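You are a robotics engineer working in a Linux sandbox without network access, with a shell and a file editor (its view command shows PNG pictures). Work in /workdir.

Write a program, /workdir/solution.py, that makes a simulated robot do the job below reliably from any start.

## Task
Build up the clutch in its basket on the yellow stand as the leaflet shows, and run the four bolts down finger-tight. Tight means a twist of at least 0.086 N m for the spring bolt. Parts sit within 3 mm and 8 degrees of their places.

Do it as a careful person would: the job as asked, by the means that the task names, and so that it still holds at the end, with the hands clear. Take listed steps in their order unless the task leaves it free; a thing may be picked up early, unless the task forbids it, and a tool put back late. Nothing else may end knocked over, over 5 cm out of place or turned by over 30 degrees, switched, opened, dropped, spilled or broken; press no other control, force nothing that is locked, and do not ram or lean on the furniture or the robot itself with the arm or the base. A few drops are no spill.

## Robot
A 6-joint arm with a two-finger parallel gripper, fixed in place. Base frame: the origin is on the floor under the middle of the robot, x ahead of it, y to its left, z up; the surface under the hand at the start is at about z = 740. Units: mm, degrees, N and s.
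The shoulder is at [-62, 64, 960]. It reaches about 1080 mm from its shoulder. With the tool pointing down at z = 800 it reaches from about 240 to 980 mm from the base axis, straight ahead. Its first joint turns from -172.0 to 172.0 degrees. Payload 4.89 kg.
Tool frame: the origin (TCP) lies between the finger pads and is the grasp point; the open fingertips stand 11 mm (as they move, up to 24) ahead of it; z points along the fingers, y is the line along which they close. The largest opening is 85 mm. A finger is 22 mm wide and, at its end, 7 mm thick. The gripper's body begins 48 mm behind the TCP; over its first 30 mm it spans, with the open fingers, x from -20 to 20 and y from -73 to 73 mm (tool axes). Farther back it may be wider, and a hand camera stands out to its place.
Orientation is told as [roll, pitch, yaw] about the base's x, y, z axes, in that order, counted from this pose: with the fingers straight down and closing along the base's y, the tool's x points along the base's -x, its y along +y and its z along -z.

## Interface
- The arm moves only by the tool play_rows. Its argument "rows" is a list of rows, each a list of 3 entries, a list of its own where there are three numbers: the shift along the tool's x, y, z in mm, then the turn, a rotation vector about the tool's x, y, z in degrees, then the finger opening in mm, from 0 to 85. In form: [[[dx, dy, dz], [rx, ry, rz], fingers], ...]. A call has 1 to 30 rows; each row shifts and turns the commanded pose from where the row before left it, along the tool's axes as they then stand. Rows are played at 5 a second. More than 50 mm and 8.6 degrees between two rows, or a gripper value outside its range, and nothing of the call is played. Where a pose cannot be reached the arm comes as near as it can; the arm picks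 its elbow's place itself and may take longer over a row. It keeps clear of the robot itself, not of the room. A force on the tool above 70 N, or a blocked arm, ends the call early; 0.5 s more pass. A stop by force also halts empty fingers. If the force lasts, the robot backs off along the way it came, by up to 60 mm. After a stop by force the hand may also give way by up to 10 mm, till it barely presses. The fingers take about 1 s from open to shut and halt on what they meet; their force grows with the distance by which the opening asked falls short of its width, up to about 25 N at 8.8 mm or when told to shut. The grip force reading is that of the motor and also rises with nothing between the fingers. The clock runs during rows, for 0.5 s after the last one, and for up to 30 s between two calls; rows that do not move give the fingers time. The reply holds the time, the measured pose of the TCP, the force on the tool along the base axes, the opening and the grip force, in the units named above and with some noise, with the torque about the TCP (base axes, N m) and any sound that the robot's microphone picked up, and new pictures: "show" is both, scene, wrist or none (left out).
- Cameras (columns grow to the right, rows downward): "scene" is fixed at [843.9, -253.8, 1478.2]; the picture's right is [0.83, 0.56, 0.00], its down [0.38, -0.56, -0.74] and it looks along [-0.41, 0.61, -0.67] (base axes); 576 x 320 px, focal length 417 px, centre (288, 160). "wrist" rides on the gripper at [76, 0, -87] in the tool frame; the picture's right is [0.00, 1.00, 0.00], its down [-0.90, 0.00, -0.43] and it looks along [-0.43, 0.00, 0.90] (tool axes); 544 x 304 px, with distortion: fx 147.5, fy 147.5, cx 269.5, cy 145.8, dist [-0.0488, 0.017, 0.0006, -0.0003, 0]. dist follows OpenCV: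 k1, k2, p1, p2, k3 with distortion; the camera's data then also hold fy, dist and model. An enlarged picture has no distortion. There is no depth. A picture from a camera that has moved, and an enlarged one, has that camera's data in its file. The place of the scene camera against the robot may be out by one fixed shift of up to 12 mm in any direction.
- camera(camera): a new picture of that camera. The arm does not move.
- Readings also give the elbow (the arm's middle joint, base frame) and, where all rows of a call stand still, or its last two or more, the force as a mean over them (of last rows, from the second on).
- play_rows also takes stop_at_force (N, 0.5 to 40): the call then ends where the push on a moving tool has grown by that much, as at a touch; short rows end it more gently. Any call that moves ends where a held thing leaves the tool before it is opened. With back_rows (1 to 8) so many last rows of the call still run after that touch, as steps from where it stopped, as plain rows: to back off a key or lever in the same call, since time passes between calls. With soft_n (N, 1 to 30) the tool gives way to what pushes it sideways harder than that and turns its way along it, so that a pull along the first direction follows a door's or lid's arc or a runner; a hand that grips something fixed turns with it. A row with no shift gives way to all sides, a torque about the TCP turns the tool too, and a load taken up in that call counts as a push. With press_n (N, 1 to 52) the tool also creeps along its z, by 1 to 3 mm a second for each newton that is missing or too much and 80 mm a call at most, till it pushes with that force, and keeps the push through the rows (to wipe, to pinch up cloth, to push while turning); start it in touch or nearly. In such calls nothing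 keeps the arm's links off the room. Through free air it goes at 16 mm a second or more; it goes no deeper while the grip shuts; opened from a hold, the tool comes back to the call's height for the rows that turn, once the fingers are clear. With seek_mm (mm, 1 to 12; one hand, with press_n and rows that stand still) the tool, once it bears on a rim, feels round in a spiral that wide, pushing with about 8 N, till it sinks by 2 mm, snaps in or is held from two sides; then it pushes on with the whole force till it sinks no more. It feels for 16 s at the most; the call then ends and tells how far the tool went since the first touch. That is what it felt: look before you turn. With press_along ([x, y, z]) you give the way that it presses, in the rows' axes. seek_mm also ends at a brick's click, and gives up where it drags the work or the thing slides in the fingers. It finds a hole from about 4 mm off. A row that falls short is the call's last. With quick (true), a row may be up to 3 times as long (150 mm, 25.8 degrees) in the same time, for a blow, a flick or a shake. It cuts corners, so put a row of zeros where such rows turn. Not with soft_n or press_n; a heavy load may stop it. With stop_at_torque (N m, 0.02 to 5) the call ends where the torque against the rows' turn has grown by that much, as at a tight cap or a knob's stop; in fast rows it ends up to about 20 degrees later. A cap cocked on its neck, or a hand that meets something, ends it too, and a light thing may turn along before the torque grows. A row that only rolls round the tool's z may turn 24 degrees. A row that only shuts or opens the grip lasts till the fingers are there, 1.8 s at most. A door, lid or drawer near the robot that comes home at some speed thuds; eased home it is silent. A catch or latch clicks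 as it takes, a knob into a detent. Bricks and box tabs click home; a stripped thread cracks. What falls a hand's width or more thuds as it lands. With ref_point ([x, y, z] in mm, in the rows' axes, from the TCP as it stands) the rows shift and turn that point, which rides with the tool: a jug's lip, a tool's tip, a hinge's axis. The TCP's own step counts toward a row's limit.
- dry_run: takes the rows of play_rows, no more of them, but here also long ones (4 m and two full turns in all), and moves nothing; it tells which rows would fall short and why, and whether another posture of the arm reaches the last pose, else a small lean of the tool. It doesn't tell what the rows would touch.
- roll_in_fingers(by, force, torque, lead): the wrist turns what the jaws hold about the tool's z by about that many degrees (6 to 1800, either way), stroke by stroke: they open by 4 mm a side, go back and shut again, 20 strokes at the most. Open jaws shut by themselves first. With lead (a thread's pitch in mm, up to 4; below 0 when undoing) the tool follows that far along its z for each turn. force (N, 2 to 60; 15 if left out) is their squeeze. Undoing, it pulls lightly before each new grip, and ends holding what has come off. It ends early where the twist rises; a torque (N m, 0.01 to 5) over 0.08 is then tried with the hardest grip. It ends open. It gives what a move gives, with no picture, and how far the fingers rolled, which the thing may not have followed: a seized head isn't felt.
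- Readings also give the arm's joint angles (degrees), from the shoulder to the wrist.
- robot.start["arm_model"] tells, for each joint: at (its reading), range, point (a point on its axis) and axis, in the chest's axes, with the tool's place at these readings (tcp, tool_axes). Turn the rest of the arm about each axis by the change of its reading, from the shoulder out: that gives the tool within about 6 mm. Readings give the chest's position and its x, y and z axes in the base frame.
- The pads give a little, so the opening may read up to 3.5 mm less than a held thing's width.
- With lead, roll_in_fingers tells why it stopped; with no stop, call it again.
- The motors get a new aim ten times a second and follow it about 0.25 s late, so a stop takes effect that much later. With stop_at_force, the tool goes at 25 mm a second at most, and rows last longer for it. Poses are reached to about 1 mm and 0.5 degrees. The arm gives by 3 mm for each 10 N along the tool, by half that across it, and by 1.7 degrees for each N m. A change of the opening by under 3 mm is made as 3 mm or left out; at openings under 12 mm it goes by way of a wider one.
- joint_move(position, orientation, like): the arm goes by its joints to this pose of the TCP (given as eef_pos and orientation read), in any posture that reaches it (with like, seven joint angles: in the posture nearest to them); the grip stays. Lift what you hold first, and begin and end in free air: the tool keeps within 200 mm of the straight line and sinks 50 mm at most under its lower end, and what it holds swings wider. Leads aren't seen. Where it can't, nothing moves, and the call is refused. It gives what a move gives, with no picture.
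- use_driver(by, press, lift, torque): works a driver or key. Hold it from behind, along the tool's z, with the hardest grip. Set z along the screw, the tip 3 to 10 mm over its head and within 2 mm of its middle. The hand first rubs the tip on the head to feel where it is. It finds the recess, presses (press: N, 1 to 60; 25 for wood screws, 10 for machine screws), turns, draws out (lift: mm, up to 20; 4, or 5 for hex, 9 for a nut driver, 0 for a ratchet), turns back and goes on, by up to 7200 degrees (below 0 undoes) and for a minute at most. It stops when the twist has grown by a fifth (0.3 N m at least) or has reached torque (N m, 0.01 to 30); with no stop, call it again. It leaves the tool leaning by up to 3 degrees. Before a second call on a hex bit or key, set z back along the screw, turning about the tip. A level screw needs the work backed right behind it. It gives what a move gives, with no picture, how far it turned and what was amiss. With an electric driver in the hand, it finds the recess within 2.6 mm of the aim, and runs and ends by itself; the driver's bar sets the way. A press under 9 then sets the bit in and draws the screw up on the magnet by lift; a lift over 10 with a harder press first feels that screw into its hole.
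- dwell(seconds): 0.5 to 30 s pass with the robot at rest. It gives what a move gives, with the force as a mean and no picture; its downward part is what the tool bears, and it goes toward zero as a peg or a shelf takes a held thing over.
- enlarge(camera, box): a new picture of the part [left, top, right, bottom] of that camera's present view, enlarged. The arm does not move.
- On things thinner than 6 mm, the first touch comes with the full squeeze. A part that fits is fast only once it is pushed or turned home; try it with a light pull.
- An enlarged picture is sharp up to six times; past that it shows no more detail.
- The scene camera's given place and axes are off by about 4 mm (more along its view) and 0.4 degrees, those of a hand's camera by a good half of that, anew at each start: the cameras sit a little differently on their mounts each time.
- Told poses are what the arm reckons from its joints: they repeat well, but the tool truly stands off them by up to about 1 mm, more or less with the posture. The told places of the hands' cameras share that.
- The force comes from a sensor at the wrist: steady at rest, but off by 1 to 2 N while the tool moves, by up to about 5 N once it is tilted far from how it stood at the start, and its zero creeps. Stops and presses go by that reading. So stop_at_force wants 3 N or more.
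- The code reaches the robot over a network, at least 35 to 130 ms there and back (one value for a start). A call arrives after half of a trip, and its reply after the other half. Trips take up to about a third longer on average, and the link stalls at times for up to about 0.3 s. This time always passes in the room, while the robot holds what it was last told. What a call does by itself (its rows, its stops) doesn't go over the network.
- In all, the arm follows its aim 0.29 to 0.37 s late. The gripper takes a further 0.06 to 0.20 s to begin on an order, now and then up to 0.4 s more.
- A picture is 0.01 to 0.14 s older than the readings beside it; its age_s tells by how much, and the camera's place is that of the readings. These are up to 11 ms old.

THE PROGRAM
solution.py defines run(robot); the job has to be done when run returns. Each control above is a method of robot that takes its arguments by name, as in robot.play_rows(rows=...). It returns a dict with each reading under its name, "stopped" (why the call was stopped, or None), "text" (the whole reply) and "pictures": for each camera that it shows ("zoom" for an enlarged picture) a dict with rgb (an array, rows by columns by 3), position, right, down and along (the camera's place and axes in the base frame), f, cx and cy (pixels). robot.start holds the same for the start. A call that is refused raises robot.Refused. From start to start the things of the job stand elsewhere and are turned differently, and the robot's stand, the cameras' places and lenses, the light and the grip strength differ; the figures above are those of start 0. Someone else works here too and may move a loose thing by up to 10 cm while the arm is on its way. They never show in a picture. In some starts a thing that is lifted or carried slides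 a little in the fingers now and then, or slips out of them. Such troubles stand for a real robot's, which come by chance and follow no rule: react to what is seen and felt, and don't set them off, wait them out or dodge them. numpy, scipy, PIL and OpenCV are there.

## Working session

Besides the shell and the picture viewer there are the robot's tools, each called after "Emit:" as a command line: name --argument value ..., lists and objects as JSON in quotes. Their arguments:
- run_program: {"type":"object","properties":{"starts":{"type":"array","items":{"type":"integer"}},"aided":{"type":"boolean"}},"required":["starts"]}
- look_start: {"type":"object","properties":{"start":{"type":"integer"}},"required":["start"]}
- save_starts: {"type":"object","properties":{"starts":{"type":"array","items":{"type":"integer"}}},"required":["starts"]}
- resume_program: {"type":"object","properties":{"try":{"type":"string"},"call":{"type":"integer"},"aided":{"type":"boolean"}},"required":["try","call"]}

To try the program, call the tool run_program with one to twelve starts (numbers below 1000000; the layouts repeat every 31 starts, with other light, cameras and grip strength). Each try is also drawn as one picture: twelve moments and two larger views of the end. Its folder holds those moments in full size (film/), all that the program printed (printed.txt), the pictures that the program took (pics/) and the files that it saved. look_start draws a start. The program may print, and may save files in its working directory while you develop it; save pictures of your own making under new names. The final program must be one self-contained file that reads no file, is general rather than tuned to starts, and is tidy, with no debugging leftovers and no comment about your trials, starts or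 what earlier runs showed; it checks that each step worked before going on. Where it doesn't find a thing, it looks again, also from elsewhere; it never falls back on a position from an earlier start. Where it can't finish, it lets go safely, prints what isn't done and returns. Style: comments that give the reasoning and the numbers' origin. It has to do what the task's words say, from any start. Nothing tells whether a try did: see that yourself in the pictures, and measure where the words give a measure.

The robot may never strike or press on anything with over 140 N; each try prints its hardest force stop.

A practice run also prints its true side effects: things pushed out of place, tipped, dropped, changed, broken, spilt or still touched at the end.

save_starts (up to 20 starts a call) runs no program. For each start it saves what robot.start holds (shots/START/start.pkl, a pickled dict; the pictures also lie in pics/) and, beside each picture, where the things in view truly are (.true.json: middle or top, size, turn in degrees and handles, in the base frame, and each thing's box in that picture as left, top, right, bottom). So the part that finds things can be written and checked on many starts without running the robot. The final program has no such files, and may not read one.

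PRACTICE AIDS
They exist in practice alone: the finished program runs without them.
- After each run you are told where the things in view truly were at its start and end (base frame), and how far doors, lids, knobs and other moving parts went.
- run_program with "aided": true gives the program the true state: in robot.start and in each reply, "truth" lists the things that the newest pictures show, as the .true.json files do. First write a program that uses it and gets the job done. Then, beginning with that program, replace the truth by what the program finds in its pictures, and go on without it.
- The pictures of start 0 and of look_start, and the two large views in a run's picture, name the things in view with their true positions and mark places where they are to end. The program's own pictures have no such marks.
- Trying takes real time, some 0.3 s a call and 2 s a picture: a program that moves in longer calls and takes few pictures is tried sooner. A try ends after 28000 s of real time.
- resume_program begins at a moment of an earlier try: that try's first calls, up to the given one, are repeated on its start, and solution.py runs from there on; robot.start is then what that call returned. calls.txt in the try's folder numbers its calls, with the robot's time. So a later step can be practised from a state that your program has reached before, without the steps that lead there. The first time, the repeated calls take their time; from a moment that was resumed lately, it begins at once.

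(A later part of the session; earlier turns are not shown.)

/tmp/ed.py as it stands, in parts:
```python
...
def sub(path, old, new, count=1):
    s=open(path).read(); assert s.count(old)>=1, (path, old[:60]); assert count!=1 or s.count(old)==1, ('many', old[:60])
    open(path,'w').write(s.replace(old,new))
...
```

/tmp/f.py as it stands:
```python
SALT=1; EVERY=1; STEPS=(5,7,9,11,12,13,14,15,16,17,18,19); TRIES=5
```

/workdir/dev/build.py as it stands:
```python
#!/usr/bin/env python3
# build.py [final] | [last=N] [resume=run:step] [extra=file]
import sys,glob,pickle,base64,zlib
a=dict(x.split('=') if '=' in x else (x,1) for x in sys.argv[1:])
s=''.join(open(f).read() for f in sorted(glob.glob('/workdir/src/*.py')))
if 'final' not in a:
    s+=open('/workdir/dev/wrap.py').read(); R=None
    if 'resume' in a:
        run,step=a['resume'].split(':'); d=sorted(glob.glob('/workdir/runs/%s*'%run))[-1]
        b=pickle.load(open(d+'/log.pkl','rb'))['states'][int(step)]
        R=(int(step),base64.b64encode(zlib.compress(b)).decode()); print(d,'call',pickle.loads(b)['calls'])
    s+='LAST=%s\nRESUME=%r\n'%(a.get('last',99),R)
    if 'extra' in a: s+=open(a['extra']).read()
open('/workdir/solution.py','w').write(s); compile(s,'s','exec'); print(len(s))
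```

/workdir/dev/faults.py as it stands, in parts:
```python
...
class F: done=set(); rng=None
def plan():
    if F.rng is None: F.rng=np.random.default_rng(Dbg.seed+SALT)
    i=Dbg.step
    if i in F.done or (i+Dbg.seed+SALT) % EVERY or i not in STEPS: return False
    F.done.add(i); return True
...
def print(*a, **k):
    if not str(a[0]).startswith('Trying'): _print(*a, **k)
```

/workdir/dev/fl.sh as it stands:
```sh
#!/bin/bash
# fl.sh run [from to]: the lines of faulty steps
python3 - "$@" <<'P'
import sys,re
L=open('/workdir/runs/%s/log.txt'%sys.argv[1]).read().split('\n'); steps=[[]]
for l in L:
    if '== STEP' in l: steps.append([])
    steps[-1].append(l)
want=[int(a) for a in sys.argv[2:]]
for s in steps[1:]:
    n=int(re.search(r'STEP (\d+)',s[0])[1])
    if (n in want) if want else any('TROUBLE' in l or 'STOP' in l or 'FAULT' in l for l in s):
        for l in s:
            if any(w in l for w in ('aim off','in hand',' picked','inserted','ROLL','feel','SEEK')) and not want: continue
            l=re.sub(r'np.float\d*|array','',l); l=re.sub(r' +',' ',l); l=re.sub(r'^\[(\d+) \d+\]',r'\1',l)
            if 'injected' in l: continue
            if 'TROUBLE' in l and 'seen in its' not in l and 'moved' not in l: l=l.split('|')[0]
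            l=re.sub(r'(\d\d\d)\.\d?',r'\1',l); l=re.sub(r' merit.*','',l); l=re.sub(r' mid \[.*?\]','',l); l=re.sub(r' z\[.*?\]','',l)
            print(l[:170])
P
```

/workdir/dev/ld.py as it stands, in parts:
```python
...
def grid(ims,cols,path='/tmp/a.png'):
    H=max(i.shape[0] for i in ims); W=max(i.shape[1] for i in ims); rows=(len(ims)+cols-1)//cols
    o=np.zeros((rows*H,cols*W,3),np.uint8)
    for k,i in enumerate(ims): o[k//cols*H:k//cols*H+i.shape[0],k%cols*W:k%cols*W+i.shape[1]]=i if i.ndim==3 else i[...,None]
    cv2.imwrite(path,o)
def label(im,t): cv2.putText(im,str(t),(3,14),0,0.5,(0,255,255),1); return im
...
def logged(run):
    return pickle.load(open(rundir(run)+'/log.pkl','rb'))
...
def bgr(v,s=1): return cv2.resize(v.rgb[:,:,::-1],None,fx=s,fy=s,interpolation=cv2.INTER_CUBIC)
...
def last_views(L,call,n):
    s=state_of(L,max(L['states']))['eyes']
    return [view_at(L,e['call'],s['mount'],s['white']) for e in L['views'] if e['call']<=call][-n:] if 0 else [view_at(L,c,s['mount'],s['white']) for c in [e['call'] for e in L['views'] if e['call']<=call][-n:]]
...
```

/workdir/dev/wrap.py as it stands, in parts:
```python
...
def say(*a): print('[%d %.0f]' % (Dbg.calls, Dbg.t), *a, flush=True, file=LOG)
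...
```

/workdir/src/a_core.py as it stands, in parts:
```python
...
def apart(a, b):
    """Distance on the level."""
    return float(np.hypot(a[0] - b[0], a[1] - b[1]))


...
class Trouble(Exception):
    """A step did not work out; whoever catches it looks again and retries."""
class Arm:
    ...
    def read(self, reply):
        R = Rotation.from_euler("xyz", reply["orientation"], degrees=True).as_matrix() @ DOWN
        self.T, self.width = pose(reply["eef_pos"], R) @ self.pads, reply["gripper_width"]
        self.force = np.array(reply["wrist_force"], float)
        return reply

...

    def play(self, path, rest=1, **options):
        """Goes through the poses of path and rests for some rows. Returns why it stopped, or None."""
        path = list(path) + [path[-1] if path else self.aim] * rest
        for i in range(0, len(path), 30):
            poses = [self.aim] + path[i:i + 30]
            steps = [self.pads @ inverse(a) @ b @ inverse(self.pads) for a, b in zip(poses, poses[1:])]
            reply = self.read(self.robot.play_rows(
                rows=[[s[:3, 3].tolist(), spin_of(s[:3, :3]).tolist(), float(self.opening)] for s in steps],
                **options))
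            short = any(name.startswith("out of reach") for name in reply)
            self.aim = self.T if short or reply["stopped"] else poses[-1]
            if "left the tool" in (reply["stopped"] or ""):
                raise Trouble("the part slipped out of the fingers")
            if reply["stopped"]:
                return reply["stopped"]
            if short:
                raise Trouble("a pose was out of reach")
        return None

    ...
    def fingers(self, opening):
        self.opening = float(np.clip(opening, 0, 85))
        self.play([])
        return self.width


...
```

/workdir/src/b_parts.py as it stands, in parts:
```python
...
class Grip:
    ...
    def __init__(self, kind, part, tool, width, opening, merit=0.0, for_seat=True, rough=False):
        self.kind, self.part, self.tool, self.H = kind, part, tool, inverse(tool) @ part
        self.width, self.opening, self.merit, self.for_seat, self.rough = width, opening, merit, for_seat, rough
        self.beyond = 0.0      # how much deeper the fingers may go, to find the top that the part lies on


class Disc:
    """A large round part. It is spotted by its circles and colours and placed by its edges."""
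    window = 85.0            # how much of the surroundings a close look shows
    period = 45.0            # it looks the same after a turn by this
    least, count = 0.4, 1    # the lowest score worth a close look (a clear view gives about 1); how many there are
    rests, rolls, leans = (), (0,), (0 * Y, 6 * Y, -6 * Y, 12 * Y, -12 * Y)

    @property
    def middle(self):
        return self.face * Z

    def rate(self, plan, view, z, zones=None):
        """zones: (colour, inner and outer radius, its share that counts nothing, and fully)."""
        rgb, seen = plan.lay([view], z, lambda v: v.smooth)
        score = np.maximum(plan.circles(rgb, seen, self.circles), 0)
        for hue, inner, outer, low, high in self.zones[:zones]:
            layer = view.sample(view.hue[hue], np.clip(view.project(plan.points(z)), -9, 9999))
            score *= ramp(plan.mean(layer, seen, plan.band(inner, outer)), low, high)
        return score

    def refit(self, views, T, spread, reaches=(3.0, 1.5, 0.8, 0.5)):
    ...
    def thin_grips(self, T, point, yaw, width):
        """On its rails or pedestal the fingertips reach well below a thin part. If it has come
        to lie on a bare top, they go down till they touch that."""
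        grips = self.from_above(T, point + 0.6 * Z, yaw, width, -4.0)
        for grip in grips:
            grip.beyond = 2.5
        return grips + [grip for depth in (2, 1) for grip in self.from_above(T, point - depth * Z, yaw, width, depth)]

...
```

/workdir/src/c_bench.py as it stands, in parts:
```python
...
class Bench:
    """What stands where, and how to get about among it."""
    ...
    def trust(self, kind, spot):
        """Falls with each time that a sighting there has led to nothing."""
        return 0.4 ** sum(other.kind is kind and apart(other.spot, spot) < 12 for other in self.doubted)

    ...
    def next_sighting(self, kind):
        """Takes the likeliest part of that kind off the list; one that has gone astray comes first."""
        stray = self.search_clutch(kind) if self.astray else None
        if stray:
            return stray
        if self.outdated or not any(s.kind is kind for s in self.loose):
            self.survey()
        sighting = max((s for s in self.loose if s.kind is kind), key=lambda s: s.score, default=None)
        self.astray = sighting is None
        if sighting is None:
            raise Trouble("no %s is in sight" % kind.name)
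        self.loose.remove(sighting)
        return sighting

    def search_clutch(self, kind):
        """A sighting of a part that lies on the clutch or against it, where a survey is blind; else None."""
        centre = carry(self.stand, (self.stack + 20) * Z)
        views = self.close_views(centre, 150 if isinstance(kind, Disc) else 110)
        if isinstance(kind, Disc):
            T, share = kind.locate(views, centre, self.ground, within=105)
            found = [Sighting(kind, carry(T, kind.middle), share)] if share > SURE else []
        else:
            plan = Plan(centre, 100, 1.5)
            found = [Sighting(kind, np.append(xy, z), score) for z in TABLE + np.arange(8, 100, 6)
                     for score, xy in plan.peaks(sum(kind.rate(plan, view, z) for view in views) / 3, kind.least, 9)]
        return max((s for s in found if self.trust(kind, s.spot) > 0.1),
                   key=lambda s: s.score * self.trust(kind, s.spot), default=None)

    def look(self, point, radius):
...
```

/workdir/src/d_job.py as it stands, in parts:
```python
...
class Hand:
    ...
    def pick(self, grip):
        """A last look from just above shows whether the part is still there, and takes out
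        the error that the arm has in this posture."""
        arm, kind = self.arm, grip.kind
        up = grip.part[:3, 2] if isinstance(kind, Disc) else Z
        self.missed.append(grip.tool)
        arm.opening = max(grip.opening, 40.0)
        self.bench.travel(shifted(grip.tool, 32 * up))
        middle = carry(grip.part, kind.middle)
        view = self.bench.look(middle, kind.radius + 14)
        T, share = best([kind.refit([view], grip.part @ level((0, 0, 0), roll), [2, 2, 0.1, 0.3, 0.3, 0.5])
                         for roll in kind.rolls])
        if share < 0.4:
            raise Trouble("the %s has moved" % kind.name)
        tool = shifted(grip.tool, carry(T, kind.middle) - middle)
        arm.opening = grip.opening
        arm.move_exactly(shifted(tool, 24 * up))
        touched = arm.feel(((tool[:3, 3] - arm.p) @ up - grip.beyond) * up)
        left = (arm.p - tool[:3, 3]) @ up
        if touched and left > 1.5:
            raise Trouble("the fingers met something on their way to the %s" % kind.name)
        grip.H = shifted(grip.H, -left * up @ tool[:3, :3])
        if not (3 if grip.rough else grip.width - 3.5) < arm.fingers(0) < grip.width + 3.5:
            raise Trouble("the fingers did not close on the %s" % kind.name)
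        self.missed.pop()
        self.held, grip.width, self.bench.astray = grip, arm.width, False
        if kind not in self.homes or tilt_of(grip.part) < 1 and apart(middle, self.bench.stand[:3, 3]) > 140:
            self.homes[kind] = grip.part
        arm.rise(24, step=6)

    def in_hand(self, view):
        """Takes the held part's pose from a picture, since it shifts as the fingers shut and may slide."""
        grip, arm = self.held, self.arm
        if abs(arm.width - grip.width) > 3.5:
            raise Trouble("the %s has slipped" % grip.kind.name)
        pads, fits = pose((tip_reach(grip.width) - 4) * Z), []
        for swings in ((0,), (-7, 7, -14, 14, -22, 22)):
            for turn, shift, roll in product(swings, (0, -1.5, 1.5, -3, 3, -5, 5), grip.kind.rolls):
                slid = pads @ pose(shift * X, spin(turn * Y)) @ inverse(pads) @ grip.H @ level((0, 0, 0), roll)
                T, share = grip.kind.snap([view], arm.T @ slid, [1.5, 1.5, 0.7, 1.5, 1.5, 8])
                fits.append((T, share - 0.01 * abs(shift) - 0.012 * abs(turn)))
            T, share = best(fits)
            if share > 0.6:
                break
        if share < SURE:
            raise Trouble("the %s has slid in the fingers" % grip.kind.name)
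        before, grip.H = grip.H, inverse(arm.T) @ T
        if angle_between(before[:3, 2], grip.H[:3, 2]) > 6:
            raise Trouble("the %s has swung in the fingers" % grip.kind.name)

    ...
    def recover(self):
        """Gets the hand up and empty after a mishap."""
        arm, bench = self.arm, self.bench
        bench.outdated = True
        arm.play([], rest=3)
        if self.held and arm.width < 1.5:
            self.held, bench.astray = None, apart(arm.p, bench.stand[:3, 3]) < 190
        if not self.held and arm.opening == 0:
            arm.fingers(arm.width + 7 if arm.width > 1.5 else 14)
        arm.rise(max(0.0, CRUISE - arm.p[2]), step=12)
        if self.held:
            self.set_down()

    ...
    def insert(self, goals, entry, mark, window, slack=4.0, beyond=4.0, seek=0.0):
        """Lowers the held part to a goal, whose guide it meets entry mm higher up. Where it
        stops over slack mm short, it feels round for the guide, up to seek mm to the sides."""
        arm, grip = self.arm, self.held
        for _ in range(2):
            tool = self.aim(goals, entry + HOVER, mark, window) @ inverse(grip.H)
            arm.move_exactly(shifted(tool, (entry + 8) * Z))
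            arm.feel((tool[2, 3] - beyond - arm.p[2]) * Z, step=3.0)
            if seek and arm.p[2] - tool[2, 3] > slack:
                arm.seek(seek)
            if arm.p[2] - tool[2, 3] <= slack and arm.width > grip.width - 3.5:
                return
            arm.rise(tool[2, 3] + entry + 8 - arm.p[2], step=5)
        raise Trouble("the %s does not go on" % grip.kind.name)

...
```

```bash
cd /workdir; cat dev/ld.py; cat dev/wrap.py; cat dev/faults.py
```

```text
import glob,pickle,os
exec(''.join(open(f).read() for f in sorted(glob.glob('/workdir/src/*.py'))))
np.set_printoptions(suppress=True,precision=2,linewidth=160)
def rundir(run): return sorted(glob.glob('/workdir/runs/%s*'%run))[-1]
def show(T): return '%s yaw %.2f tilt %.2f'%(T[:3,3].round(2),yaw_of(T),tilt_of(T))
def draw(v,E,s=1,col=(0,255,0),im=None):
    if im is None: im=cv2.resize(v.rgb[:,:,::-1],None,fx=s,fy=s,interpolation=cv2.INTER_CUBIC)
    if len(E):
        for (u,w),ok in zip(v.project(E[:,:3]),v.sees(E[:,:3])):
            if abs(u)<5e3 and abs(w)<5e3: cv2.circle(im,(int((u+.5)*s),int((w+.5)*s)),1 if s>1 else 0,col if ok else (255,0,255),-1)
    return im
def grid(ims,cols,path='/tmp/a.png'):
    H=max(i.shape[0] for i in ims); W=max(i.shape[1] for i in ims); rows=(len(ims)+cols-1)//cols
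    o=np.zeros((rows*H,cols*W,3),np.uint8)
    for k,i in enumerate(ims): o[k//cols*H:k//cols*H+i.shape[0],k%cols*W:k%cols*W+i.shape[1]]=i if i.ndim==3 else i[...,None]
    cv2.imwrite(path,o)
def label(im,t): cv2.putText(im,str(t),(3,14),0,0.5,(0,255,255),1); return im
def data(name):
    return pickle.load(open('/workdir/runs/%s/log.pkl'%name,'rb'))
def view_of(e,mount=np.zeros(6),white=np.ones(3)): return View(e["pic"],mount,white,e["hand"],e["opening"])
SETS=['008_start%d'%s for s in (3,4,8,9,10,13)]
def truth_pose(t):
    return level([t['centre'][0],t['centre'][1],t['foot_top_z'][0]],t['yaw'])
def offline_cal(d):
    b=[t for t in d['known'] if t['name']=='clutch basket'][0]
    views=[view_of(e) for e in d['log'] if e['name'][:3]=='cal']; E=np.vstack([STAND_EDGES,SHAFT_EDGES])
    x=np.r_[np.zeros(6),b['centre'][:2],740,b['yaw']]
    for reach in (14,8,5,3,2,2):
        M=[]
        for v in views:
            v.mend(x[:6]); W=placed(level(x[6:9],x[9]),E); s=v.sees(W[:,:3]); t,n,f=find_edges(v,W[s],reach); M.append((v,E[s][f,:3],t[f],n[f]))
        def res(x):
            o=[x[:3]/3,x[3:6]/.3]
            for v,P,t,n in M: v.mend(x[:6]); o.append(((v.project(carry(level(x[6:9],x[9]),P))-t)*n).sum(1))
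            return np.concatenate(o)
        r=least_squares(res,x,loss='cauchy',f_scale=max(.4,reach/6)); x=r.x
    v=views[0]; v.mend(x[:6]); B=level(x[6:9],x[9])
    white=np.median(v.sample(v.smooth,v.project(carry(B,arc(30,26)[:,:3]))[None])[0],0)
    return x[:6],B,white
def logged(run):
    return pickle.load(open(rundir(run)+'/log.pkl','rb'))
def state_of(L,step):
    return pickle.loads(L['states'][step])
def view_at(L,call,mount=np.zeros(6),white=np.ones(3)):
    e=[e for e in L['views'] if e['call']<=call][-1]; told=e['told']
    return View(dict(rgb=cv2.imdecode(e['png'],1),f=e['f'],cx=e['centre'][0],cy=e['centre'][1],position=told[:3,3],right=told[:3,0],down=told[:3,1],along=told[:3,2]),mount,white,e['hand'],e['opening'])
def views_of(L,lo,hi):
    s=state_of(L,max(L['states']))['eyes']
    return [view_at(L,e['call'],s['mount'],s['white']) for e in L['views'] if lo<=e['call']<=hi]
def load(L,step):
    d=pickle.loads(L['states'][step]); K={k.name: k for k in KINDS}
    job, arm, eyes, bench, hand=[c.__new__(c) for c in (Job, Arm, Eyes, Bench, Hand)]
    for o, k in ((job,'job'), (arm,'arm'), (eyes,'eyes'), (bench,'bench'), (hand,'hand')): o.__dict__.update(d[k])
    for k in ('loose', 'doubted'): setattr(bench, k, [Sighting(K[n], s, c) for n, s, c in getattr(bench, k)])
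    bench.fitted=[(K[n], T) for n, T in bench.fitted]; bench.fixed=np.float64(bench.fixed)
    hand.homes={K[n]: T for n, T in getattr(hand,'homes',{}).items()}; arm.pads=getattr(arm,'pads',np.eye(4))
    eyes.arm=arm; bench.arm=hand.arm=job.arm=arm; bench.eyes=hand.eyes=job.eyes=eyes; hand.bench=job.bench=bench; job.hand=hand
    return job
def bgr(v,s=1): return cv2.resize(v.rgb[:,:,::-1],None,fx=s,fy=s,interpolation=cv2.INTER_CUBIC)
import re
K={k.name:k for k in KINDS}
def runs_of(*pre): return [os.path.basename(d) for p in pre for d in sorted(glob.glob('/workdir/runs/%s_start*'%p), key=lambda d:int(d.split('start')[-1])) if os.path.exists(d+'/log.pkl')]
def lines_of(run):
    d='/workdir/runs/%s/'%run
    return open(d+('log.txt' if os.path.exists(d+'log.txt') else 'printed.txt')).read().split('\n')
def nums(s): return [float(x) for x in re.findall(r'-?\d+\.?\d*',s)]
def truth_of(l):
    m=re.search(r'TRUE \[(.*?)\] y(\S+) t(\S+) z\[(.*?)\]',l)
    return m and dict(c=np.array(nums(m[1])),yaw=float(m[2]) if m[2]!='None' else 0,tilt=float(m[3]) if m[3]!='None' else 0,z=nums(m[4]))
def last_views(L,call,n):
    s=state_of(L,max(L['states']))['eyes']
    return [view_at(L,e['call'],s['mount'],s['white']) for e in L['views'] if e['call']<=call][-n:] if 0 else [view_at(L,c,s['mount'],s['white']) for c in [e['call'] for e in L['views'] if e['call']<=call][-n:]]
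def events(run,word):
    step=0
    for l in lines_of(run):
        m=re.match(r'\[(\d+) \d+\] == STEP (\d+)',l)
        if m: step=int(m[2])
        m=re.match(r'\[(\d+) \d+\] +'+word+r' ?(.*)',l)
        if m: yield step,int(m[1]),m[2]
def case_view(c):
    e=c['e']; told=e['told']
    return View(dict(rgb=cv2.imdecode(e['png'],1),f=e['f'],cx=e['centre'][0],cy=e['centre'][1],position=told[:3,3],right=told[:3,0],down=told[:3,1],along=told[:3,2]),c['eyes']['mount'],c['eyes']['white'],e['hand'],e['opening'])
def nominal(c):
    n=nums(c['grip']); p=np.array(n[-4:-1]); a=np.radians(n[-1])*(1 if p[0]>0.65 and n[-1]>3 else 0)
    z=np.array([-np.sin(a),0,-np.cos(a)]); return pose(p,np.array([Y,np.cross(z,Y),z]).T)


# ======== development wrapper ========
import pickle, time, base64, zlib, traceback
np.set_printoptions(suppress=True, precision=2, linewidth=200)
def show(T): return '%s y%.1f t%.1f' % (T[:3,3].round(1), yaw_of(T), tilt_of(T))
NAMES={'hub':'clutch hub','spring':'clutch spring','bolt':'spring bolt'}
class Dbg:
    calls=0; t=0; truth=[]; views=[]; job=None; tag=''; states={}; stops=None; tp=0
LOG=open('log.txt','w')
def say(*a): print('[%d %.0f]' % (Dbg.calls, Dbg.t), *a, flush=True, file=LOG)
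class Spy:
    def __init__(s, robot): s.r=robot; s.start=robot.start; s.Refused=robot.Refused
    def __getattr__(s, name):
        f=getattr(s.r, name)
        def call(**k):
            r=f(**k); Dbg.calls+=1; Dbg.t=r.get('time', Dbg.t) or Dbg.t
            t=r.get('truth')
            if t: Dbg.truth=t['things'] if isinstance(t, dict) else t
            if name in ('roll_in_fingers',): say('ROLL', r['stopped'], '|', r['eef_pos'], r['wrist_force'], r['wrist_torque'], r['gripper_width'], '|', ' / '.join(l for l in r['text'].split('\n') if not l.startswith(('time','eef','orient','wrist','grip','grasp','joint','elbow','chest','truth')))[:300])
            elif 'seek_mm' in k: say('SEEK', r['stopped'], r['eef_pos'], r['wrist_force'], '|', ' / '.join(l for l in r['text'].split('\n') if not l.startswith(('time','eef','orient','wrist','grip','grasp','joint','elbow','chest','truth','stop','mean')))[:300])
            elif r.get('stopped') and ('stop_at_force' not in k or 'left the' in r['stopped']): say('STOPPED', r['stopped'][:60], r['eef_pos'], 'of', len(k.get('rows', ())), 'since pick %.1f' % (Dbg.t-Dbg.tp))
            if r.get('stops so far') != Dbg.stops: Dbg.stops=r.get('stops so far') or Dbg.stops; r.get('stops so far') and say('STOPS', Dbg.stops, r['stopped'])
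            if name=='play_rows':
                for n in r:
                    if n.startswith('out of reach'): say('SHORT', r[n], r['eef_pos'], r['joint angles'])
            for l in r.get('text','').split('\n'):
                if l.lower().startswith(('sound','heard','micro')): say('SOUND', l[:100])
            return r
        return call
def true(kind, p):
    c=[t for t in Dbg.truth if t['name']==NAMES.get(kind.name, kind.name)]
    if not c: return ''
    t=min(c, key=lambda t: apart(t['centre'], p))
    return 'TRUE %s y%s t%s z%s' % (t['centre'], t['yaw'], t['tilt'], t['foot_top_z'])
def wrapm(cls, name, after=None, before=None):
    f=getattr(cls, name)
    def g(self, *a, **k):
        if before: before(self, *a, **k)
        r=f(self, *a, **k)
        if after: after(self, r, *a, **k)
        return r
    setattr(cls, name, g)
def keep(self, v, *a):
    Dbg.views.append(dict(call=Dbg.calls, png=cv2.imencode('.png', v.rgb)[1], f=v.f, centre=v.centre, told=v.told, hand=v.hand, opening=v.opening))
wrapm(Eyes, 'look', keep)
wrapm(Bench, 'calibrate', lambda s, r: say('cal', show(s.stand), s.eyes.mount, 'pads %.2f' % s.arm.pads[1,3]))
wrapm(Bench, 'survey', lambda s, r: say('survey', ' '.join('%s(%d,%d %.2f)' % (x.kind.name[:4], *x.spot[:2], x.score) for x in s.loose), 'leaflet' if len(s.leaflet) else 'NO LEAFLET'))
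for c in (Disc, Turned):
    wrapm(c, 'locate', lambda s, r, v, near, g, **k: say(' locate' if not k else ' widelocate', s.name, near[:2].round(), '->', show(r[0]), 'mid', carry(r[0], s.height/2*Z).round(1), '%.2f' % r[1], true(s, r[0][:3,3])))
def lean_of(T): return np.degrees(np.arctan2(-T[2,0], -T[2,2]))
wrapm(Hand, 'choose_grip', lambda s, g, *a: say(' grip yaw %.0f lean %.0f w%.1f seat %s merit %.1f H' % (bearing(g.tool[:3,1])-90, lean_of(g.tool), g.width, g.for_seat, g.merit), g.H[:3,3].round(1), 'askew %.0f' % angle_between(g.H[:3,2], -Z)))
wrapm(Hand, 'pick', lambda s, r, g: (setattr(Dbg, 'tp', Dbg.t), say(' picked w%.1f' % s.arm.width)))
wrapm(Hand, 'set_down', lambda s, r: say(' set down', s.bench.loose[-1].spot.round(1), 'lean %.0f' % lean_of(s.arm.T)))
def _b(s, v): Dbg.H=s.held.H.copy()
wrapm(Hand, 'in_hand', lambda s, r, v: say('  in hand moved', (s.held.H[:3,3]-Dbg.H[:3,3]).round(2), spin_of(s.held.H[:3,:3]@Dbg.H[:3,:3].T).round(1), 'share %.2f' % Dbg.bshare, 'at', carry(s.arm.T@s.held.H, s.held.kind.height/2*Z).round(1), true(s.held.kind, s.arm.p)), _b)
wrapm(Hand, 'aim', lambda s, r, goals, *a: say('  aim off', (r[:3,3]-(s.bench.stand@goals[0])[:3,3]).round(2), 'share %.2f' % Dbg.fshare))
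wrapm(Hand, 'insert', lambda s, r, goals, *a, **k: say(' inserted', 'left %.1f' % ((inverse(s.bench.stand)@s.arm.T@s.held.H)[2,3]-goals[0][2,3])))
wrapm(Arm, 'feel', lambda s, r, by, **k: say('   feel', r, 'went %.1f of %.1f' % (np.linalg.norm(s.p-Dbg.p0), np.linalg.norm(by)), s.force) if r else None, lambda s, *a, **k: setattr(Dbg, 'p0', s.p))
wrapm(Bench, 'follow_stand', lambda s, r: say(' FOLLOWED stand', show(s.stand)))
TRIES=7
_best=best
def best(f):
    r=_best(f); Dbg.bshare=r[1]; Dbg.bT=r[0]; return r
wrapm(Bench, 'search_clutch', lambda s, r, kind: say(' searched clutch', kind.name, r and (r.spot.round(), round(r.score, 2)), true(kind, s.stand[:3,3])))
wrapm(Hand, 'steer', lambda s, r, T, seat: say(' steered from', show(T), 'to', show(seat), 'hand', s.arm.p.round(1)))
wrapm(Job, 'seen_on', lambda s, r, kind, T, *a, **k: say(' confirmed', kind.name, show(Dbg.bT), '%.2f' % Dbg.bshare, 'off', (r-T)[:3,3].round(1), true(kind, (s.bench.stand@T)[:3,3])))
def _r(s, r, views, T, *a): Dbg.share=r[1]; Dbg.last=(s.name, show(T), show(r[0]), round(r[1], 2))
for c in (Disc, Turned): wrapm(c, 'refit', _r)
_fit=fit
def fit(*a, **k):
    r=_fit(*a, **k); Dbg.fshare=r[1]; return r
def _t(s, *a): Exception.__init__(s, *a); say('TROUBLE', *a, '| last best', hasattr(Dbg, 'bT') and (show(Dbg.bT), round(Dbg.bshare, 2)))
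Trouble.__init__=_t
class Pk(pickle.Pickler):
    def persistent_id(s, o):
        if isinstance(o, (Disc, Turned)): return o.name
        if isinstance(o, Spy): return 'robot'
        if isinstance(o, (Job, Arm, Eyes, Bench, Hand, Sighting, Grip)): return None
def dump_state(job):
    def plain(o): return {k: v for k, v in o.__dict__.items() if not isinstance(v, (Arm, Eyes, Bench, Hand, Spy)) and k != 'reply'}
    b=plain(job.bench)
    for k in ('loose', 'doubted'): b[k]=[(x.kind.name, x.spot.copy(), x.score) for x in b[k]]
    b['fitted']=[(k.name, T) for k, T in b['fitted']]; b['fixed']=np.float32(b['fixed'])
    h=plain(job.hand); h['homes']={k.name: T for k, T in h['homes'].items()}
    return pickle.dumps(dict(job=plain(job), arm=plain(job.arm), eyes=plain(job.eyes), bench=b, hand=h, calls=Dbg.calls))
def load_state(blob, robot):
    d=pickle.loads(blob); K={k.name: k for k in KINDS}
    job, arm, eyes, bench, hand=[c.__new__(c) for c in (Job, Arm, Eyes, Bench, Hand)]
    for o, k in ((job,'job'), (arm,'arm'), (eyes,'eyes'), (bench,'bench'), (hand,'hand')): o.__dict__.update(d[k])
    for k in ('loose', 'doubted'): setattr(bench, k, [Sighting(K[n], s, c) for n, s, c in getattr(bench, k)])
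    bench.fitted=[(K[n], T) for n, T in bench.fitted]; bench.fixed=np.float64(bench.fixed)
    arm.robot=robot; eyes.arm=arm; bench.arm=hand.arm=job.arm=arm; bench.eyes=hand.eyes=job.eyes=eyes; hand.bench=job.bench=bench; job.hand=hand
    Dbg.calls=d['calls']; hand.homes={K[n]: T for n, T in hand.homes.items()}
    return job
def run(robot):
    robot=Spy(robot); Dbg.seed=int(abs(robot.start['eef_pos'][0])*10)
    job=load_state(zlib.decompress(base64.b64decode(RESUME[1])), robot) if RESUME else Job(robot)
    first=RESUME[0] if RESUME else 0
    _steps=job.steps
    def steps():
        out=[]
        for i, (name, f) in enumerate(_steps()):
            def g(i=i, name=name, f=f):
                if i not in Dbg.states:
                    Dbg.step=i; Dbg.states[i]=dump_state(job); say('== STEP', i, name, 'cpu %.0f' % time.process_time())
                return f()
            if first <= i < LAST: out.append((name, g))
        return out
    Job.steps=lambda s: steps()
    try: job.run()
    except Exception: traceback.print_exc(file=__import__('sys').stdout); traceback.print_exc(file=LOG)
    say('END'); pickle.dump(dict(views=Dbg.views, states=Dbg.states), open('log.pkl', 'wb'))
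# ---- fault injection (development only)
FAULTS=globals().get('FAULTS', {})
class F: done=set(); rng=None
def plan():
    if F.rng is None: F.rng=np.random.default_rng(Dbg.seed+SALT)
    i=Dbg.step
    if i in F.done or (i+Dbg.seed+SALT) % EVERY or i not in STEPS: return False
    F.done.add(i); return True
def drop(hand):
    arm=hand.arm; arm.fingers(arm.width+14); arm.fingers(0)
    raise Trouble('the part slipped out of the fingers (injected)')
_aim=Hand.aim
def aim(self, goals, height, mark, window):
    T=_aim(self, goals, height, mark, window)
    if not plan(): return T
    kind=self.held.kind; r=F.rng; mode=r.choice(['drop','drop','aside','yaw'] if isinstance(kind, Ring) else ['aside'])
    say('FAULT', kind.name, mode)
    if mode=='yaw':
        e=r.choice([-1,1])*r.uniform(3,14); d=r.normal(0,0.8,3)*[1,1,0]; say('  by', round(e,1), d)
        return shifted(T, d)@level((0,0,0), e)
    if mode=='aside':
        d=heading(r.uniform(0,360))*r.uniform(6,60); say('  by', d)
        self.arm.move(shifted(self.arm.aim, d+6*Z))
    drop(self)
Hand.aim=aim
_attempt=Job.attempt
def attempt(self, step):
    t=_attempt(self, step)
    if t and Dbg.step > 10:
        say('GAVE UP', t); print('GAVE UP', Dbg.step, t); _attempt(self, self.hand.recover); self.bench.astray=self.bolt_in_post=False
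        return None
    return t
Job.attempt=attempt
_print=print
def print(*a, **k):
    if not str(a[0]).startswith('Trying'): _print(*a, **k)
```

```bash
cd /workdir; export OMP_NUM_THREADS=1; python3 - <<'P'
exec(open('dev/ld.py').read())
L=logged('020_start11')
vs=last_views(L,115,4)
grid([label(bgr(v,1.5),i) for i,v in enumerate(vs)],4)
print([v.rgb.shape for v in vs])
P
cat runs/020_start11/printed.txt | tail -20 | cut -c1-400
```

```text
[(307, 544, 3), (307, 544, 3), (307, 544, 3), (307, 544, 3)]
Stopped, as the fingers did not close on the thrust washer. Not done: fit the thrust washer, fit the hub, fit a friction plate, fit a steel plate, fit a friction plate, fit a steel plate, fit a friction plate, fit the pressure plate, find the small parts, fit a spring, fit a spring, fit a spring, fit a spring, fit a bolt and run it down, fit a bolt and run it down, fit a bolt and run it down, fit 
```

View /tmp/a.png

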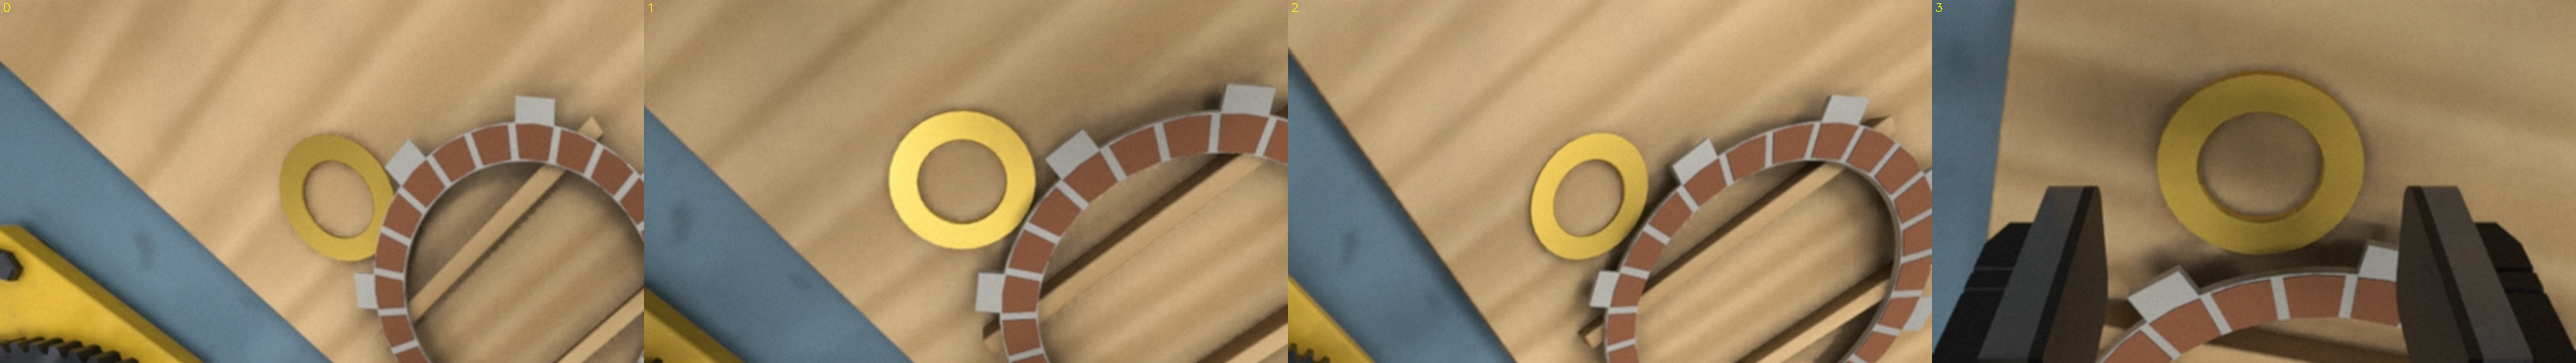

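```bash
cd /workdir; cat > solution.py <<'P'
import numpy as np
def run(robot):
    def p(tag,r): print(tag, r['eef_pos'], r['orientation'], r['wrist_force'], r['wrist_torque'], r['gripper_width'], r['grasp_force'], r.get('stopped'))
    p('start',robot.start)
    z=[0,0,0]
    p('rest',robot.play_rows(rows=[[z,z,43]]*3))
    for w in (40,37,34,30,0):
        r=robot.play_rows(rows=[[z,z,w]]*1, show='wrist' if w in (37,0) else 'none'); p(w,r)
        p(' rest',robot.play_rows(rows=[[z,z,w]]*3))
    p('up',robot.play_rows(rows=[[[0,0,-4],z,0]]*5, show='wrist'))
P
```

```text
(no output)
```

Emit:
resume_program --try "020_start11" --call 118 --aided true

```text
start 11: the program ran to its end; ended at 458 s after 12 calls; force stops 0; side effects: none; picture: runs/021_start11/film.png
truly, at the start (base frame, mm): clutch basket middle [415.0, 464.0, 766.0], turned 6.0 degrees; thrust washer middle [150.0, 437.0, 758.0], turned 2.0 degrees; clutch hub middle [233.0, 311.0, 772.0], turned 25.0 degrees; friction plate middle [78.0, 359.0, 758.0], turned 2.0 degrees; steel plate middle [760.0, 375.0, 758.0], turned 1.0 degrees; friction plate middle [72.0, 509.0, 758.0], turned 2.0 degrees; steel plate middle [758.0, 525.0, 758.0], turned 1.0 degrees; friction plate middle [222.0, 515.0, 758.0], turned 2.0 degrees; pressure plate middle [622.0, 516.0, 760.0], turned 89.0 degrees; lifter pin middle [839.0, 420.0, 751.0], turned 26.0 degrees; clutch spring middle [734.0, 277.0, 748.0], turned -154.0 degrees; clutch spring middle [442.0, 612.0, 752.0], turned -13.0 degrees; clutch spring middle [512.0, 514.0, 748.0], turned -176.0 degrees; clutch spring middle [611.0, 283.0, 752.0], turned -60.0 degrees; spring bolt middle [633.0, 365.0, 759.0], turned -29.0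 degrees; spring bolt middle [686.0, 366.0, 759.0], turned -63.0 degrees
truly, at the end (base frame, mm): clutch basket middle [415.0, 464.0, 766.0], turned 6.0 degrees; thrust washer middle [250.0, 450.0, 750.0], turned -5.0 degrees; clutch hub middle [233.0, 311.0, 772.0], turned 25.0 degrees; friction plate middle [78.0, 359.0, 758.0], turned 2.0 degrees; steel plate middle [760.0, 375.0, 758.0], turned 1.0 degrees; friction plate middle [72.0, 509.0, 758.0], turned 2.0 degrees; steel plate middle [758.0, 525.0, 758.0], turned 1.0 degrees; friction plate middle [222.0, 515.0, 758.0], turned 2.0 degrees; pressure plate middle [622.0, 516.0, 760.0], turned 89.0 degrees; lifter pin middle [839.0, 420.0, 751.0], turned 26.0 degrees; clutch spring middle [734.0, 277.0, 748.0], turned -154.0 degrees; clutch spring middle [442.0, 612.0, 752.0], turned -13.0 degrees; clutch spring middle [512.0, 514.0, 748.0], turned -176.0 degrees; clutch spring middle [611.0, 283.0, 752.0], turned -60.0 degrees; spring bolt middle [633.0, 365.0, 759.0], turned -29.0 degrees; spring bolt middle [686.0, 366.0, 759.0], turned -63.0 degrees
start [253.8, 445.4, 771.2] [-0.2, 0.0, 105.1] [-0.6, -0.3, 0.2] [0.06, -0.07, 0.02] 43.2 0.1 None
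rest [253.8, 445.4, 771.2] [-0.2, 0.0, 105.1] [-0.6, -0.1, 0.3] [0.06, -0.08, 0.01] 43.2 0.0 None
40 [253.6, 445.4, 771.5] [-0.2, 0.0, 105.1] [-0.4, -0.3, 0.8] [0.04, 0.08, 0.02] 40.3 0.7 None
 rest [253.6, 445.4, 771.5] [-0.2, 0.0, 105.1] [-0.6, -0.4, 0.7] [0.04, 0.04, 0.02] 40.3 0.7 None
37 [253.8, 445.5, 771.8] [0.0, 0.0, 105.1] [-1.0, -0.9, 3.5] [0.02, 0.06, 0.02] 38.0 1.4 None
 rest [253.8, 445.5, 771.8] [0.0, 0.0, 105.1] [-1.0, -1.1, 3.4] [0.04, 0.05, 0.01] 38.0 1.0 None
34 [253.8, 445.6, 772.0] [0.1, 0.0, 105.1] [-0.5, -1.0, 3.3] [0.08, 0.05, 0.0] 37.7 16.7 None
 rest [253.8, 445.6, 772.0] [0.1, 0.0, 105.1] [-0.4, -1.1, 3.2] [0.09, 0.05, 0.01] 37.7 16.6 None
30 [254.7, 445.5, 774.2] [0.2, 0.0, 105.0] [0.5, 0.3, 0.9] [0.01, 0.0, -0.01] 29.6 0.1 stopped in row 1: the held thing left the tool; the commanded pose is now the measured one
 rest [254.6, 445.5, 774.2] [0.2, 0.0, 105.0] [0.6, 0.3, 1.1] [-0.02, -0.01, -0.01] 29.6 0.3 None
0 [254.7, 445.5, 774.6] [0.1, 0.0, 105.1] [-0.6, -1.2, 2.2] [0.13, -0.1, 0.0] 0.0 25.2 None
 rest [254.7, 445.5, 774.6] [0.1, 0.0, 105.1] [-0.4, -1.2, 2.1] [0.14, -0.08, 0.0] 0.0 24.5 None
up [254.6, 445.2, 784.9] [0.1, 0.0, 105.0] [-0.3, -0.2, -0.6] [0.02, -0.05, -0.02] 0.0 28.5 stopped in row 3: the held thing left the tool; the commanded pose is now the measured one
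```

```bash
cd /workdir; cat > solution.py <<'P'
import numpy as np
def run(robot):
    z=[0,0,0]
    def p(tag,r):
        t=r.get('truth'); t=t['things'] if isinstance(t,dict) else t
        w=[x for x in (t or []) if x['name']=='thrust washer']
        print(tag, r['eef_pos'][2], r['wrist_force'][2], r['gripper_width'], r['grasp_force'], (r.get('stopped') or '')[17:45], (w[0]['centre'],w[0]['tilt']) if w else '')
    def go(dz,w,n=1,rest=2,**k): return robot.play_rows(rows=[[[0,0,dz/n],z,w]]*n+[[z,z,w]]*rest,**k)
    z0=robot.start['eef_pos'][2]
    r=robot.start
    for deeper,w in ((0,35),(2,35),(2,0),(4,0),(1,34),(3,33)):
        print('--',deeper,w)
        r=go(r['eef_pos'][2]-z0-2,43); 
        r=go(r['eef_pos'][2]-z0+deeper,43); p('down',r)
        r=go(0,w); p('shut',r)
        if r['gripper_width']>30:
            r=go(-8-deeper,w,4,show='wrist'); p('lift',r)
            if r['gripper_width']>36:
                r=go(0,0,show='wrist'); p('full',r)
                if r['gripper_width']>30: r=go(r['eef_pos'][2]-z0-1,0,4)
        r=go(0,43); r=go(-5,43)
P
```

```text
(no output)
```

Emit:
resume_program --try "020_start11" --call 118 --aided true

```text
start 11: the program ran to its end; ended at 497 s after 35 calls; force stops 0; side effects: none; picture: runs/022_start11/film.png
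truly, at the start (base frame, mm): clutch basket middle [415.0, 464.0, 766.0], turned 6.0 degrees; thrust washer middle [150.0, 437.0, 758.0], turned 2.0 degrees; clutch hub middle [233.0, 311.0, 772.0], turned 25.0 degrees; friction plate middle [78.0, 359.0, 758.0], turned 2.0 degrees; steel plate middle [760.0, 375.0, 758.0], turned 1.0 degrees; friction plate middle [72.0, 509.0, 758.0], turned 2.0 degrees; steel plate middle [758.0, 525.0, 758.0], turned 1.0 degrees; friction plate middle [222.0, 515.0, 758.0], turned 2.0 degrees; pressure plate middle [622.0, 516.0, 760.0], turned 89.0 degrees; lifter pin middle [839.0, 420.0, 751.0], turned 26.0 degrees; clutch spring middle [734.0, 277.0, 748.0], turned -154.0 degrees; clutch spring middle [442.0, 612.0, 752.0], turned -13.0 degrees; clutch spring middle [512.0, 514.0, 748.0], turned -176.0 degrees; clutch spring middle [611.0, 283.0, 752.0], turned -60.0 degrees; spring bolt middle [633.0, 365.0, 759.0], turned -29.0 degrees; spring bolt middle [686.0, 366.0, 759.0], turned -63.0 degrees
truly, at the end (base frame, mm): clutch basket middle [415.0, 464.0, 766.0], turned 6.0 degrees; thrust washer middle [263.0, 454.0, 750.0], turned -7.0 degrees; clutch hub middle [232.0, 311.0, 772.0], turned 25.0 degrees; friction plate middle [78.0, 359.0, 758.0], turned 2.0 degrees; steel plate middle [760.0, 375.0, 758.0], turned 1.0 degrees; friction plate middle [72.0, 509.0, 758.0], turned 2.0 degrees; steel plate middle [758.0, 525.0, 758.0], turned 1.0 degrees; friction plate middle [222.0, 515.0, 758.0], turned 2.0 degrees; pressure plate middle [622.0, 516.0, 760.0], turned 89.0 degrees; lifter pin middle [839.0, 420.0, 751.0], turned 26.0 degrees; clutch spring middle [734.0, 277.0, 748.0], turned -154.0 degrees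; clutch spring middle [442.0, 612.0, 752.0], turned -13.0 degrees; clutch spring middle [512.0, 514.0, 748.0], turned -176.0 degrees; clutch spring middle [611.0, 283.0, 752.0], turned -60.0 degrees; spring bolt middle [633.0, 365.0, 759.0], turned -29.0 degrees; spring bolt middle [686.0, 366.0, 759.0], turned -63.0 degrees
-- 0 35
down 771.0 0.3 43.2 0.1  ([251.0, 450.0, 750.0], 0)
shut 772.0 2.5 38.0 19.6  ([253.0, 450.0, 750.0], 0)
lift 779.3 -0.9 38.0 20.2  ([253.0, 450.0, 757.0], 0)
full 779.3 -0.6 10.9 0.9  the held thing left the too ([263.0, 453.0, 750.0], 0)
-- 2 35
down 772.3 7.0 43.7 1.3  ([263.0, 453.0, 750.0], 0)
shut 773.3 11.2 36.4 2.9  ([263.0, 453.0, 750.0], 0)
lift 779.0 -0.4 35.6 0.0  ([263.0, 453.0, 750.0], 0)
-- 2 0
down 772.3 7.9 43.9 1.3  ([263.0, 453.0, 750.0], 0)
shut 774.6 16.3 0.0 24.9  ([263.0, 453.0, 750.0], 0)
-- 4 0
down 771.9 11.2 43.9 2.7  ([263.0, 454.0, 750.0], 0)
shut 774.6 20.6 0.0 24.9  ([263.0, 454.0, 750.0], 0)
-- 1 34
down 772.3 6.8 43.7 1.5  ([263.0, 454.0, 750.0], 0)
shut 773.5 9.2 35.1 3.3  ([263.0, 454.0, 750.0], 0)
lift 778.0 -0.4 34.3 0.1  ([263.0, 454.0, 750.0], 0)
-- 3 33
down 771.9 9.5 44.5 2.1  ([263.0, 454.0, 750.0], 0)
shut 773.6 12.6 34.3 3.5  ([263.0, 454.0, 750.0], 0)
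lift 778.8 -0.7 33.3 0.0  ([263.0, 454.0, 750.0], 0)
```

```bash
cd /workdir; dev/fl.sh 020_start1 14 | head -24; echo; dev/fl.sh 020_start1 19 | head -14; echo; dev/fl.sh 020_start4 12 | head -16; echo;  dev/fl.sh 020_start7 17 | head -16
```

```text
677 == STEP 14 fit a spring cpu 301
683 locate spring [400 328] -> [400 329 740] y2.1 t0.1 1.00 TRUE [400, 329, 752] y94.0 t0
683 grip yaw 0 lean -0 w17.6 seat True
690 picked w16.3
692 in hand moved [-0.95 -0. -0.1 ] [-0.3 -0.2 0. ] share 0.83 at [429 495 850] TRUE [429, 495, 851] y-146 t0
692 aim off [-0.71 0.33 0. ] share 0.83
692 FAULT spring aside
692 by [ 0.7 13.51 0. ]
704 searched clutch spring (([432, 509, 814]), 0.99) TRUE [431, 515, 818] y-153 t42
710 locate spring [432 509] -> [433 504 801] y-1.1 t29.1 0.37 TRUE [431, 515, 818] y-153 t42
710 TROUBLE no spring is where one was seen 
718 searched clutch spring (([432, 509, 814]), 0.99) TRUE [431, 515, 818] y-153 t42
724 locate spring [432 509] -> [444 514 800] y-1.1 t45.5 0.45 TRUE [431, 515, 818] y-153 t42
724 grip yaw 90 lean -0 w29.1 seat False
726 TROUBLE the spring has moved | last best ('[445 515 800] y-1.1 t45.5', (0.24))
734 searched clutch spring (([432, 509, 814]), 0.98) TRUE [431, 515, 818] y-153 t42
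740 locate spring [432 509] -> [445 514 800] y-1.4 t45.6 0.44 TRUE [431, 515, 818] y-153 t42
740 TROUBLE no spring is where one was seen 
748 searched clutch spring (([447, 505, 778]), 0.4) TRUE [431, 515, 818] y-153 t42
754 locate spring [447 505] -> [440 507 788] y1.3 t21.1 0.28 TRUE [431, 515, 818] y-153 t42
754 TROUBLE no spring is where one was seen 
754 GAVE UP no spring is where one was seen

1304 == STEP 19 fit the lifter pin cpu 459
1310 locate lifter pin [605 281] -> [602 280 740] y-4.4 t0.6 0.81 TRUE [601, 281, 751] y7.0 t0
1310 grip yaw 15 lean -0 w16.0 seat True
1316 picked w15.9
1318 in hand moved [-0.7 0.68 0.45] [-2. 0.1 -3.2] share 0.96 at [416 516 841] TRUE [415, 516, 841] y72.0 t3
1318 aim off [-1.04 0.55 0. ] share 0.78
1318 FAULT lifter pin aside
1318 by [-5.08 7.76 0. ]
1330 searched clutch lifter pin (([381, 523, 796]), 0.42) TRUE [380, 522, 804] y177 t180
1336 locate lifter pin [381 523] -> [380 521 814] y-69.2 t178 0.78 TRUE [380, 522, 804] y177 t180
1336 TROUBLE there is no room to grip the lifter pin 
1344 searched clutch lifter pin (([382, 521, 796]), 0.42) TRUE [380, 522, 804] y177 t180
1350 locate lifter pin [382 521] -> [380 521 814] y166 t179 0.84 TRUE [380, 522, 804] y177 t180
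1350 TROUBLE there is no room to grip the lifter pin 

419 == STEP 12 fit a spring cpu 259
425 locate spring [369 351] -> [361 362 758 ] y-1.7 t91.2 0.95 TRUE [368, 351, 757] y30.0 t90
425 grip yaw -60 lean 30 w17.6 seat False
433 picked w16.9
436 feel True went 1.3 of 9.0 [ 0.8 -0.7 2.8]
438 set down [366 349 762] lean -59
444 locate spring [367 350] -> [366 350 748] y-0.1 t0.1 0.99 TRUE [367, 349, 761] y119 t0
444 grip yaw 30 lean -0 w17.6 seat True
450 picked w16.9
452 in hand moved [ 0.8 -0.09 0.29] [ 0.2 -0.4 0.6] share 0.92 at [591 320 850] TRUE [592, 319, 851] y174 t0
452 aim off [ 0.02 -0.05 -0. ] share 0.90
452 FAULT spring aside
452 by [-31.2 40.78 0. ]
454 SOUND heard: thud
464 searched clutch spring (([573, 390, 826]), 0.33) TRUE [614, 290, 805] y-5.0 t0
470 locate spring [573 390] -> [560 409 853 ] y10.5 t147 0.08 TRUE [594, 439, 748] y-70.0 t90

971 == STEP 17 fit a bolt and run it down cpu 372
977 locate bolt [696 275] -> [685 258 754] y37.5 t110 0.73 TRUE [343, 428, 816] y163 t0
977 grip yaw 41 lean -40 w18.8 seat False
985 picked w18.6
988 feel True went 2.1 of 9.0 [ 0. -0.3 0.6]
990 set down [544 480 756] lean 6
996 locate bolt [545 480] -> [533 481 750] y52.6 t61.7 0.92 TRUE [343, 446, 807] y146 t164
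996 grip yaw 3 lean -60 w13.0 seat True
1002 picked w13.7
1004 in hand moved [-0.46 -0.06 -0.06] [ -0.9 0.3 -19.3] share 0.73 at [345 465 851] TRUE [343, 446, 807] y146 t164
1004 aim off [ 0.32 0.02 -0. ] share 0.92
1004 FAULT bolt aside
1004 by [-42.73 6.36 0. ]
1016 searched clutch bolt (([343, 446, 808]), 0.75) TRUE [343, 446, 807] y146 t164
1022 locate bolt [343 446] -> [341 446 820] y161 t173 0.60 TRUE [343, 446, 807] y146 t164
1022 TROUBLE there is no room to grip the bolt 
```

```bash
cd /workdir; cat dev/ed.py; python3 - <<'P'
exec(open('/workdir/dev/ed.py').read())
sub(B,"""        self.beyond = 0.0      # how much deeper the fingers may go, to find the top that the part lies on
""","""        self.beyond = 0.0      # how much deeper the fingers may go, to find the top that the part lies on
        self.shut = 0.0        # the opening asked for to hold it
""")
sub(B,"""        to lie on a bare top, they go down till they touch that.\"\"\"""","""        to lie on a bare top, they go down till they touch that, and squeeze lightly: the full
        squeeze makes it jump out from between the very tips.\"\"\"""")
sub(B,"            grip.beyond = 2.5\n","            grip.beyond, grip.shut = 2.5, width - 3.5\n")
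sub(D,"""        if not (3 if grip.rough else grip.width - 3.5) < arm.fingers(0) < grip.width + 3.5:
""","""        arm.fingers(grip.shut)
        if arm.empty or not (3 if grip.rough else grip.width - 3.5) < arm.width < grip.width + 3.5:
            arm.fingers(grip.opening)
""")
sub(D,"        if abs(arm.width - grip.width) > 3.5:\n","        if arm.empty or abs(arm.width - grip.width) > 3.5:\n")
sub(D,"""        if self.held and arm.width < 1.5:
            self.held, bench.astray = None, apart(arm.p, bench.stand[:3, 3]) < 190
        if not self.held and arm.opening == 0:
            arm.fingers(arm.width + 7 if arm.width > 1.5 else 14)
""","""        if self.held and arm.empty:
            self.held, bench.astray = None, apart(arm.p, bench.stand[:3, 3]) < 190
        if not self.held and (arm.opening == 0 or not arm.empty):
            arm.fingers(max(14, arm.width + 7))
""")
sub(A,"""    def play(self, path""","""    @property
    def empty(self):
        \"\"\"Whether the fingers have come to the opening asked for.\"\"\"
        return self.width < self.opening + 1.5

    def play(self, path""")
sub(D,"            if arm.p[2] - tool[2, 3] <= slack and arm.width > grip.width - 3.5:\n","            if arm.p[2] - tool[2, 3] <= slack and arm.width > grip.width - 3.5 and not arm.empty:\n")
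sub(C,"""        return max((s for s in found if self.trust(kind, s.spot) > 0.1),
                   key=lambda s: s.score * self.trust(kind, s.spot), default=None)
""","""        for sighting in found:
            sighting.score *= self.trust(kind, sighting.spot)
        return max((s for s in found if s.score > 0.25), key=lambda s: s.score, default=None)
""")
sub(C,"""        if sighting is None:
            raise Trouble("no %s is in sight" % kind.name)
""","""        if sighting is None:
            self.doubted = []
            raise Trouble("no %s is in sight" % kind.name)
""")
P
cat >> dev/faults.py <<'P'
WAY=globals().get('WAY', False)
if WAY:
    Hand.aim=_aim
    _haul=Bench.haul
    def haul(self, goal, grip):
        if not plan(): return _haul(self, goal, grip)
        arm=self.arm; play=arm.play
        def cut(path, rest=1, **k):
            del arm.play
            n=int(F.rng.uniform(0, 0.85)*len(path)); play(path[:n], rest=0) if n else None
            say('FAULT way', grip.kind.name, n, 'of', len(path), arm.p.round())
            was=arm.opening; arm.opening=min(85, arm.width+14)
            try: play(path[n:n+2], rest=1)
            except Trouble: pass
            arm.fingers(was)
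            raise Trouble('the part slipped out of the fingers (injected)')
        arm.play=cut
        return _haul(self, goal, grip)
    Bench.haul=haul
P
echo "SALT=1; EVERY=1; WAY=True; STEPS=tuple(range(2,20)); TRIES=7" > /tmp/f.py; cat /tmp/f.py dev/faults.py > /tmp/fx.py; python3 dev/build.py extra=/tmp/fx.py
```

```text
import re,sys
def sub(path, old, new, count=1):
    s=open(path).read(); assert s.count(old)>=1, (path, old[:60]); assert count!=1 or s.count(old)==1, ('many', old[:60])
    open(path,'w').write(s.replace(old,new))
def between(path, a, b, new):
    s=open(path).read(); assert s.count(a)==1, ('start', a, s.count(a)); i=s.index(a); j=s.index(b,i+len(a)) if b else len(s)
    open(path,'w').write(s[:i]+new+s[j:])
A,B,C,D=['/workdir/src/'+f for f in ('a_core.py','b_parts.py','c_bench.py','d_job.py')]
109940
```

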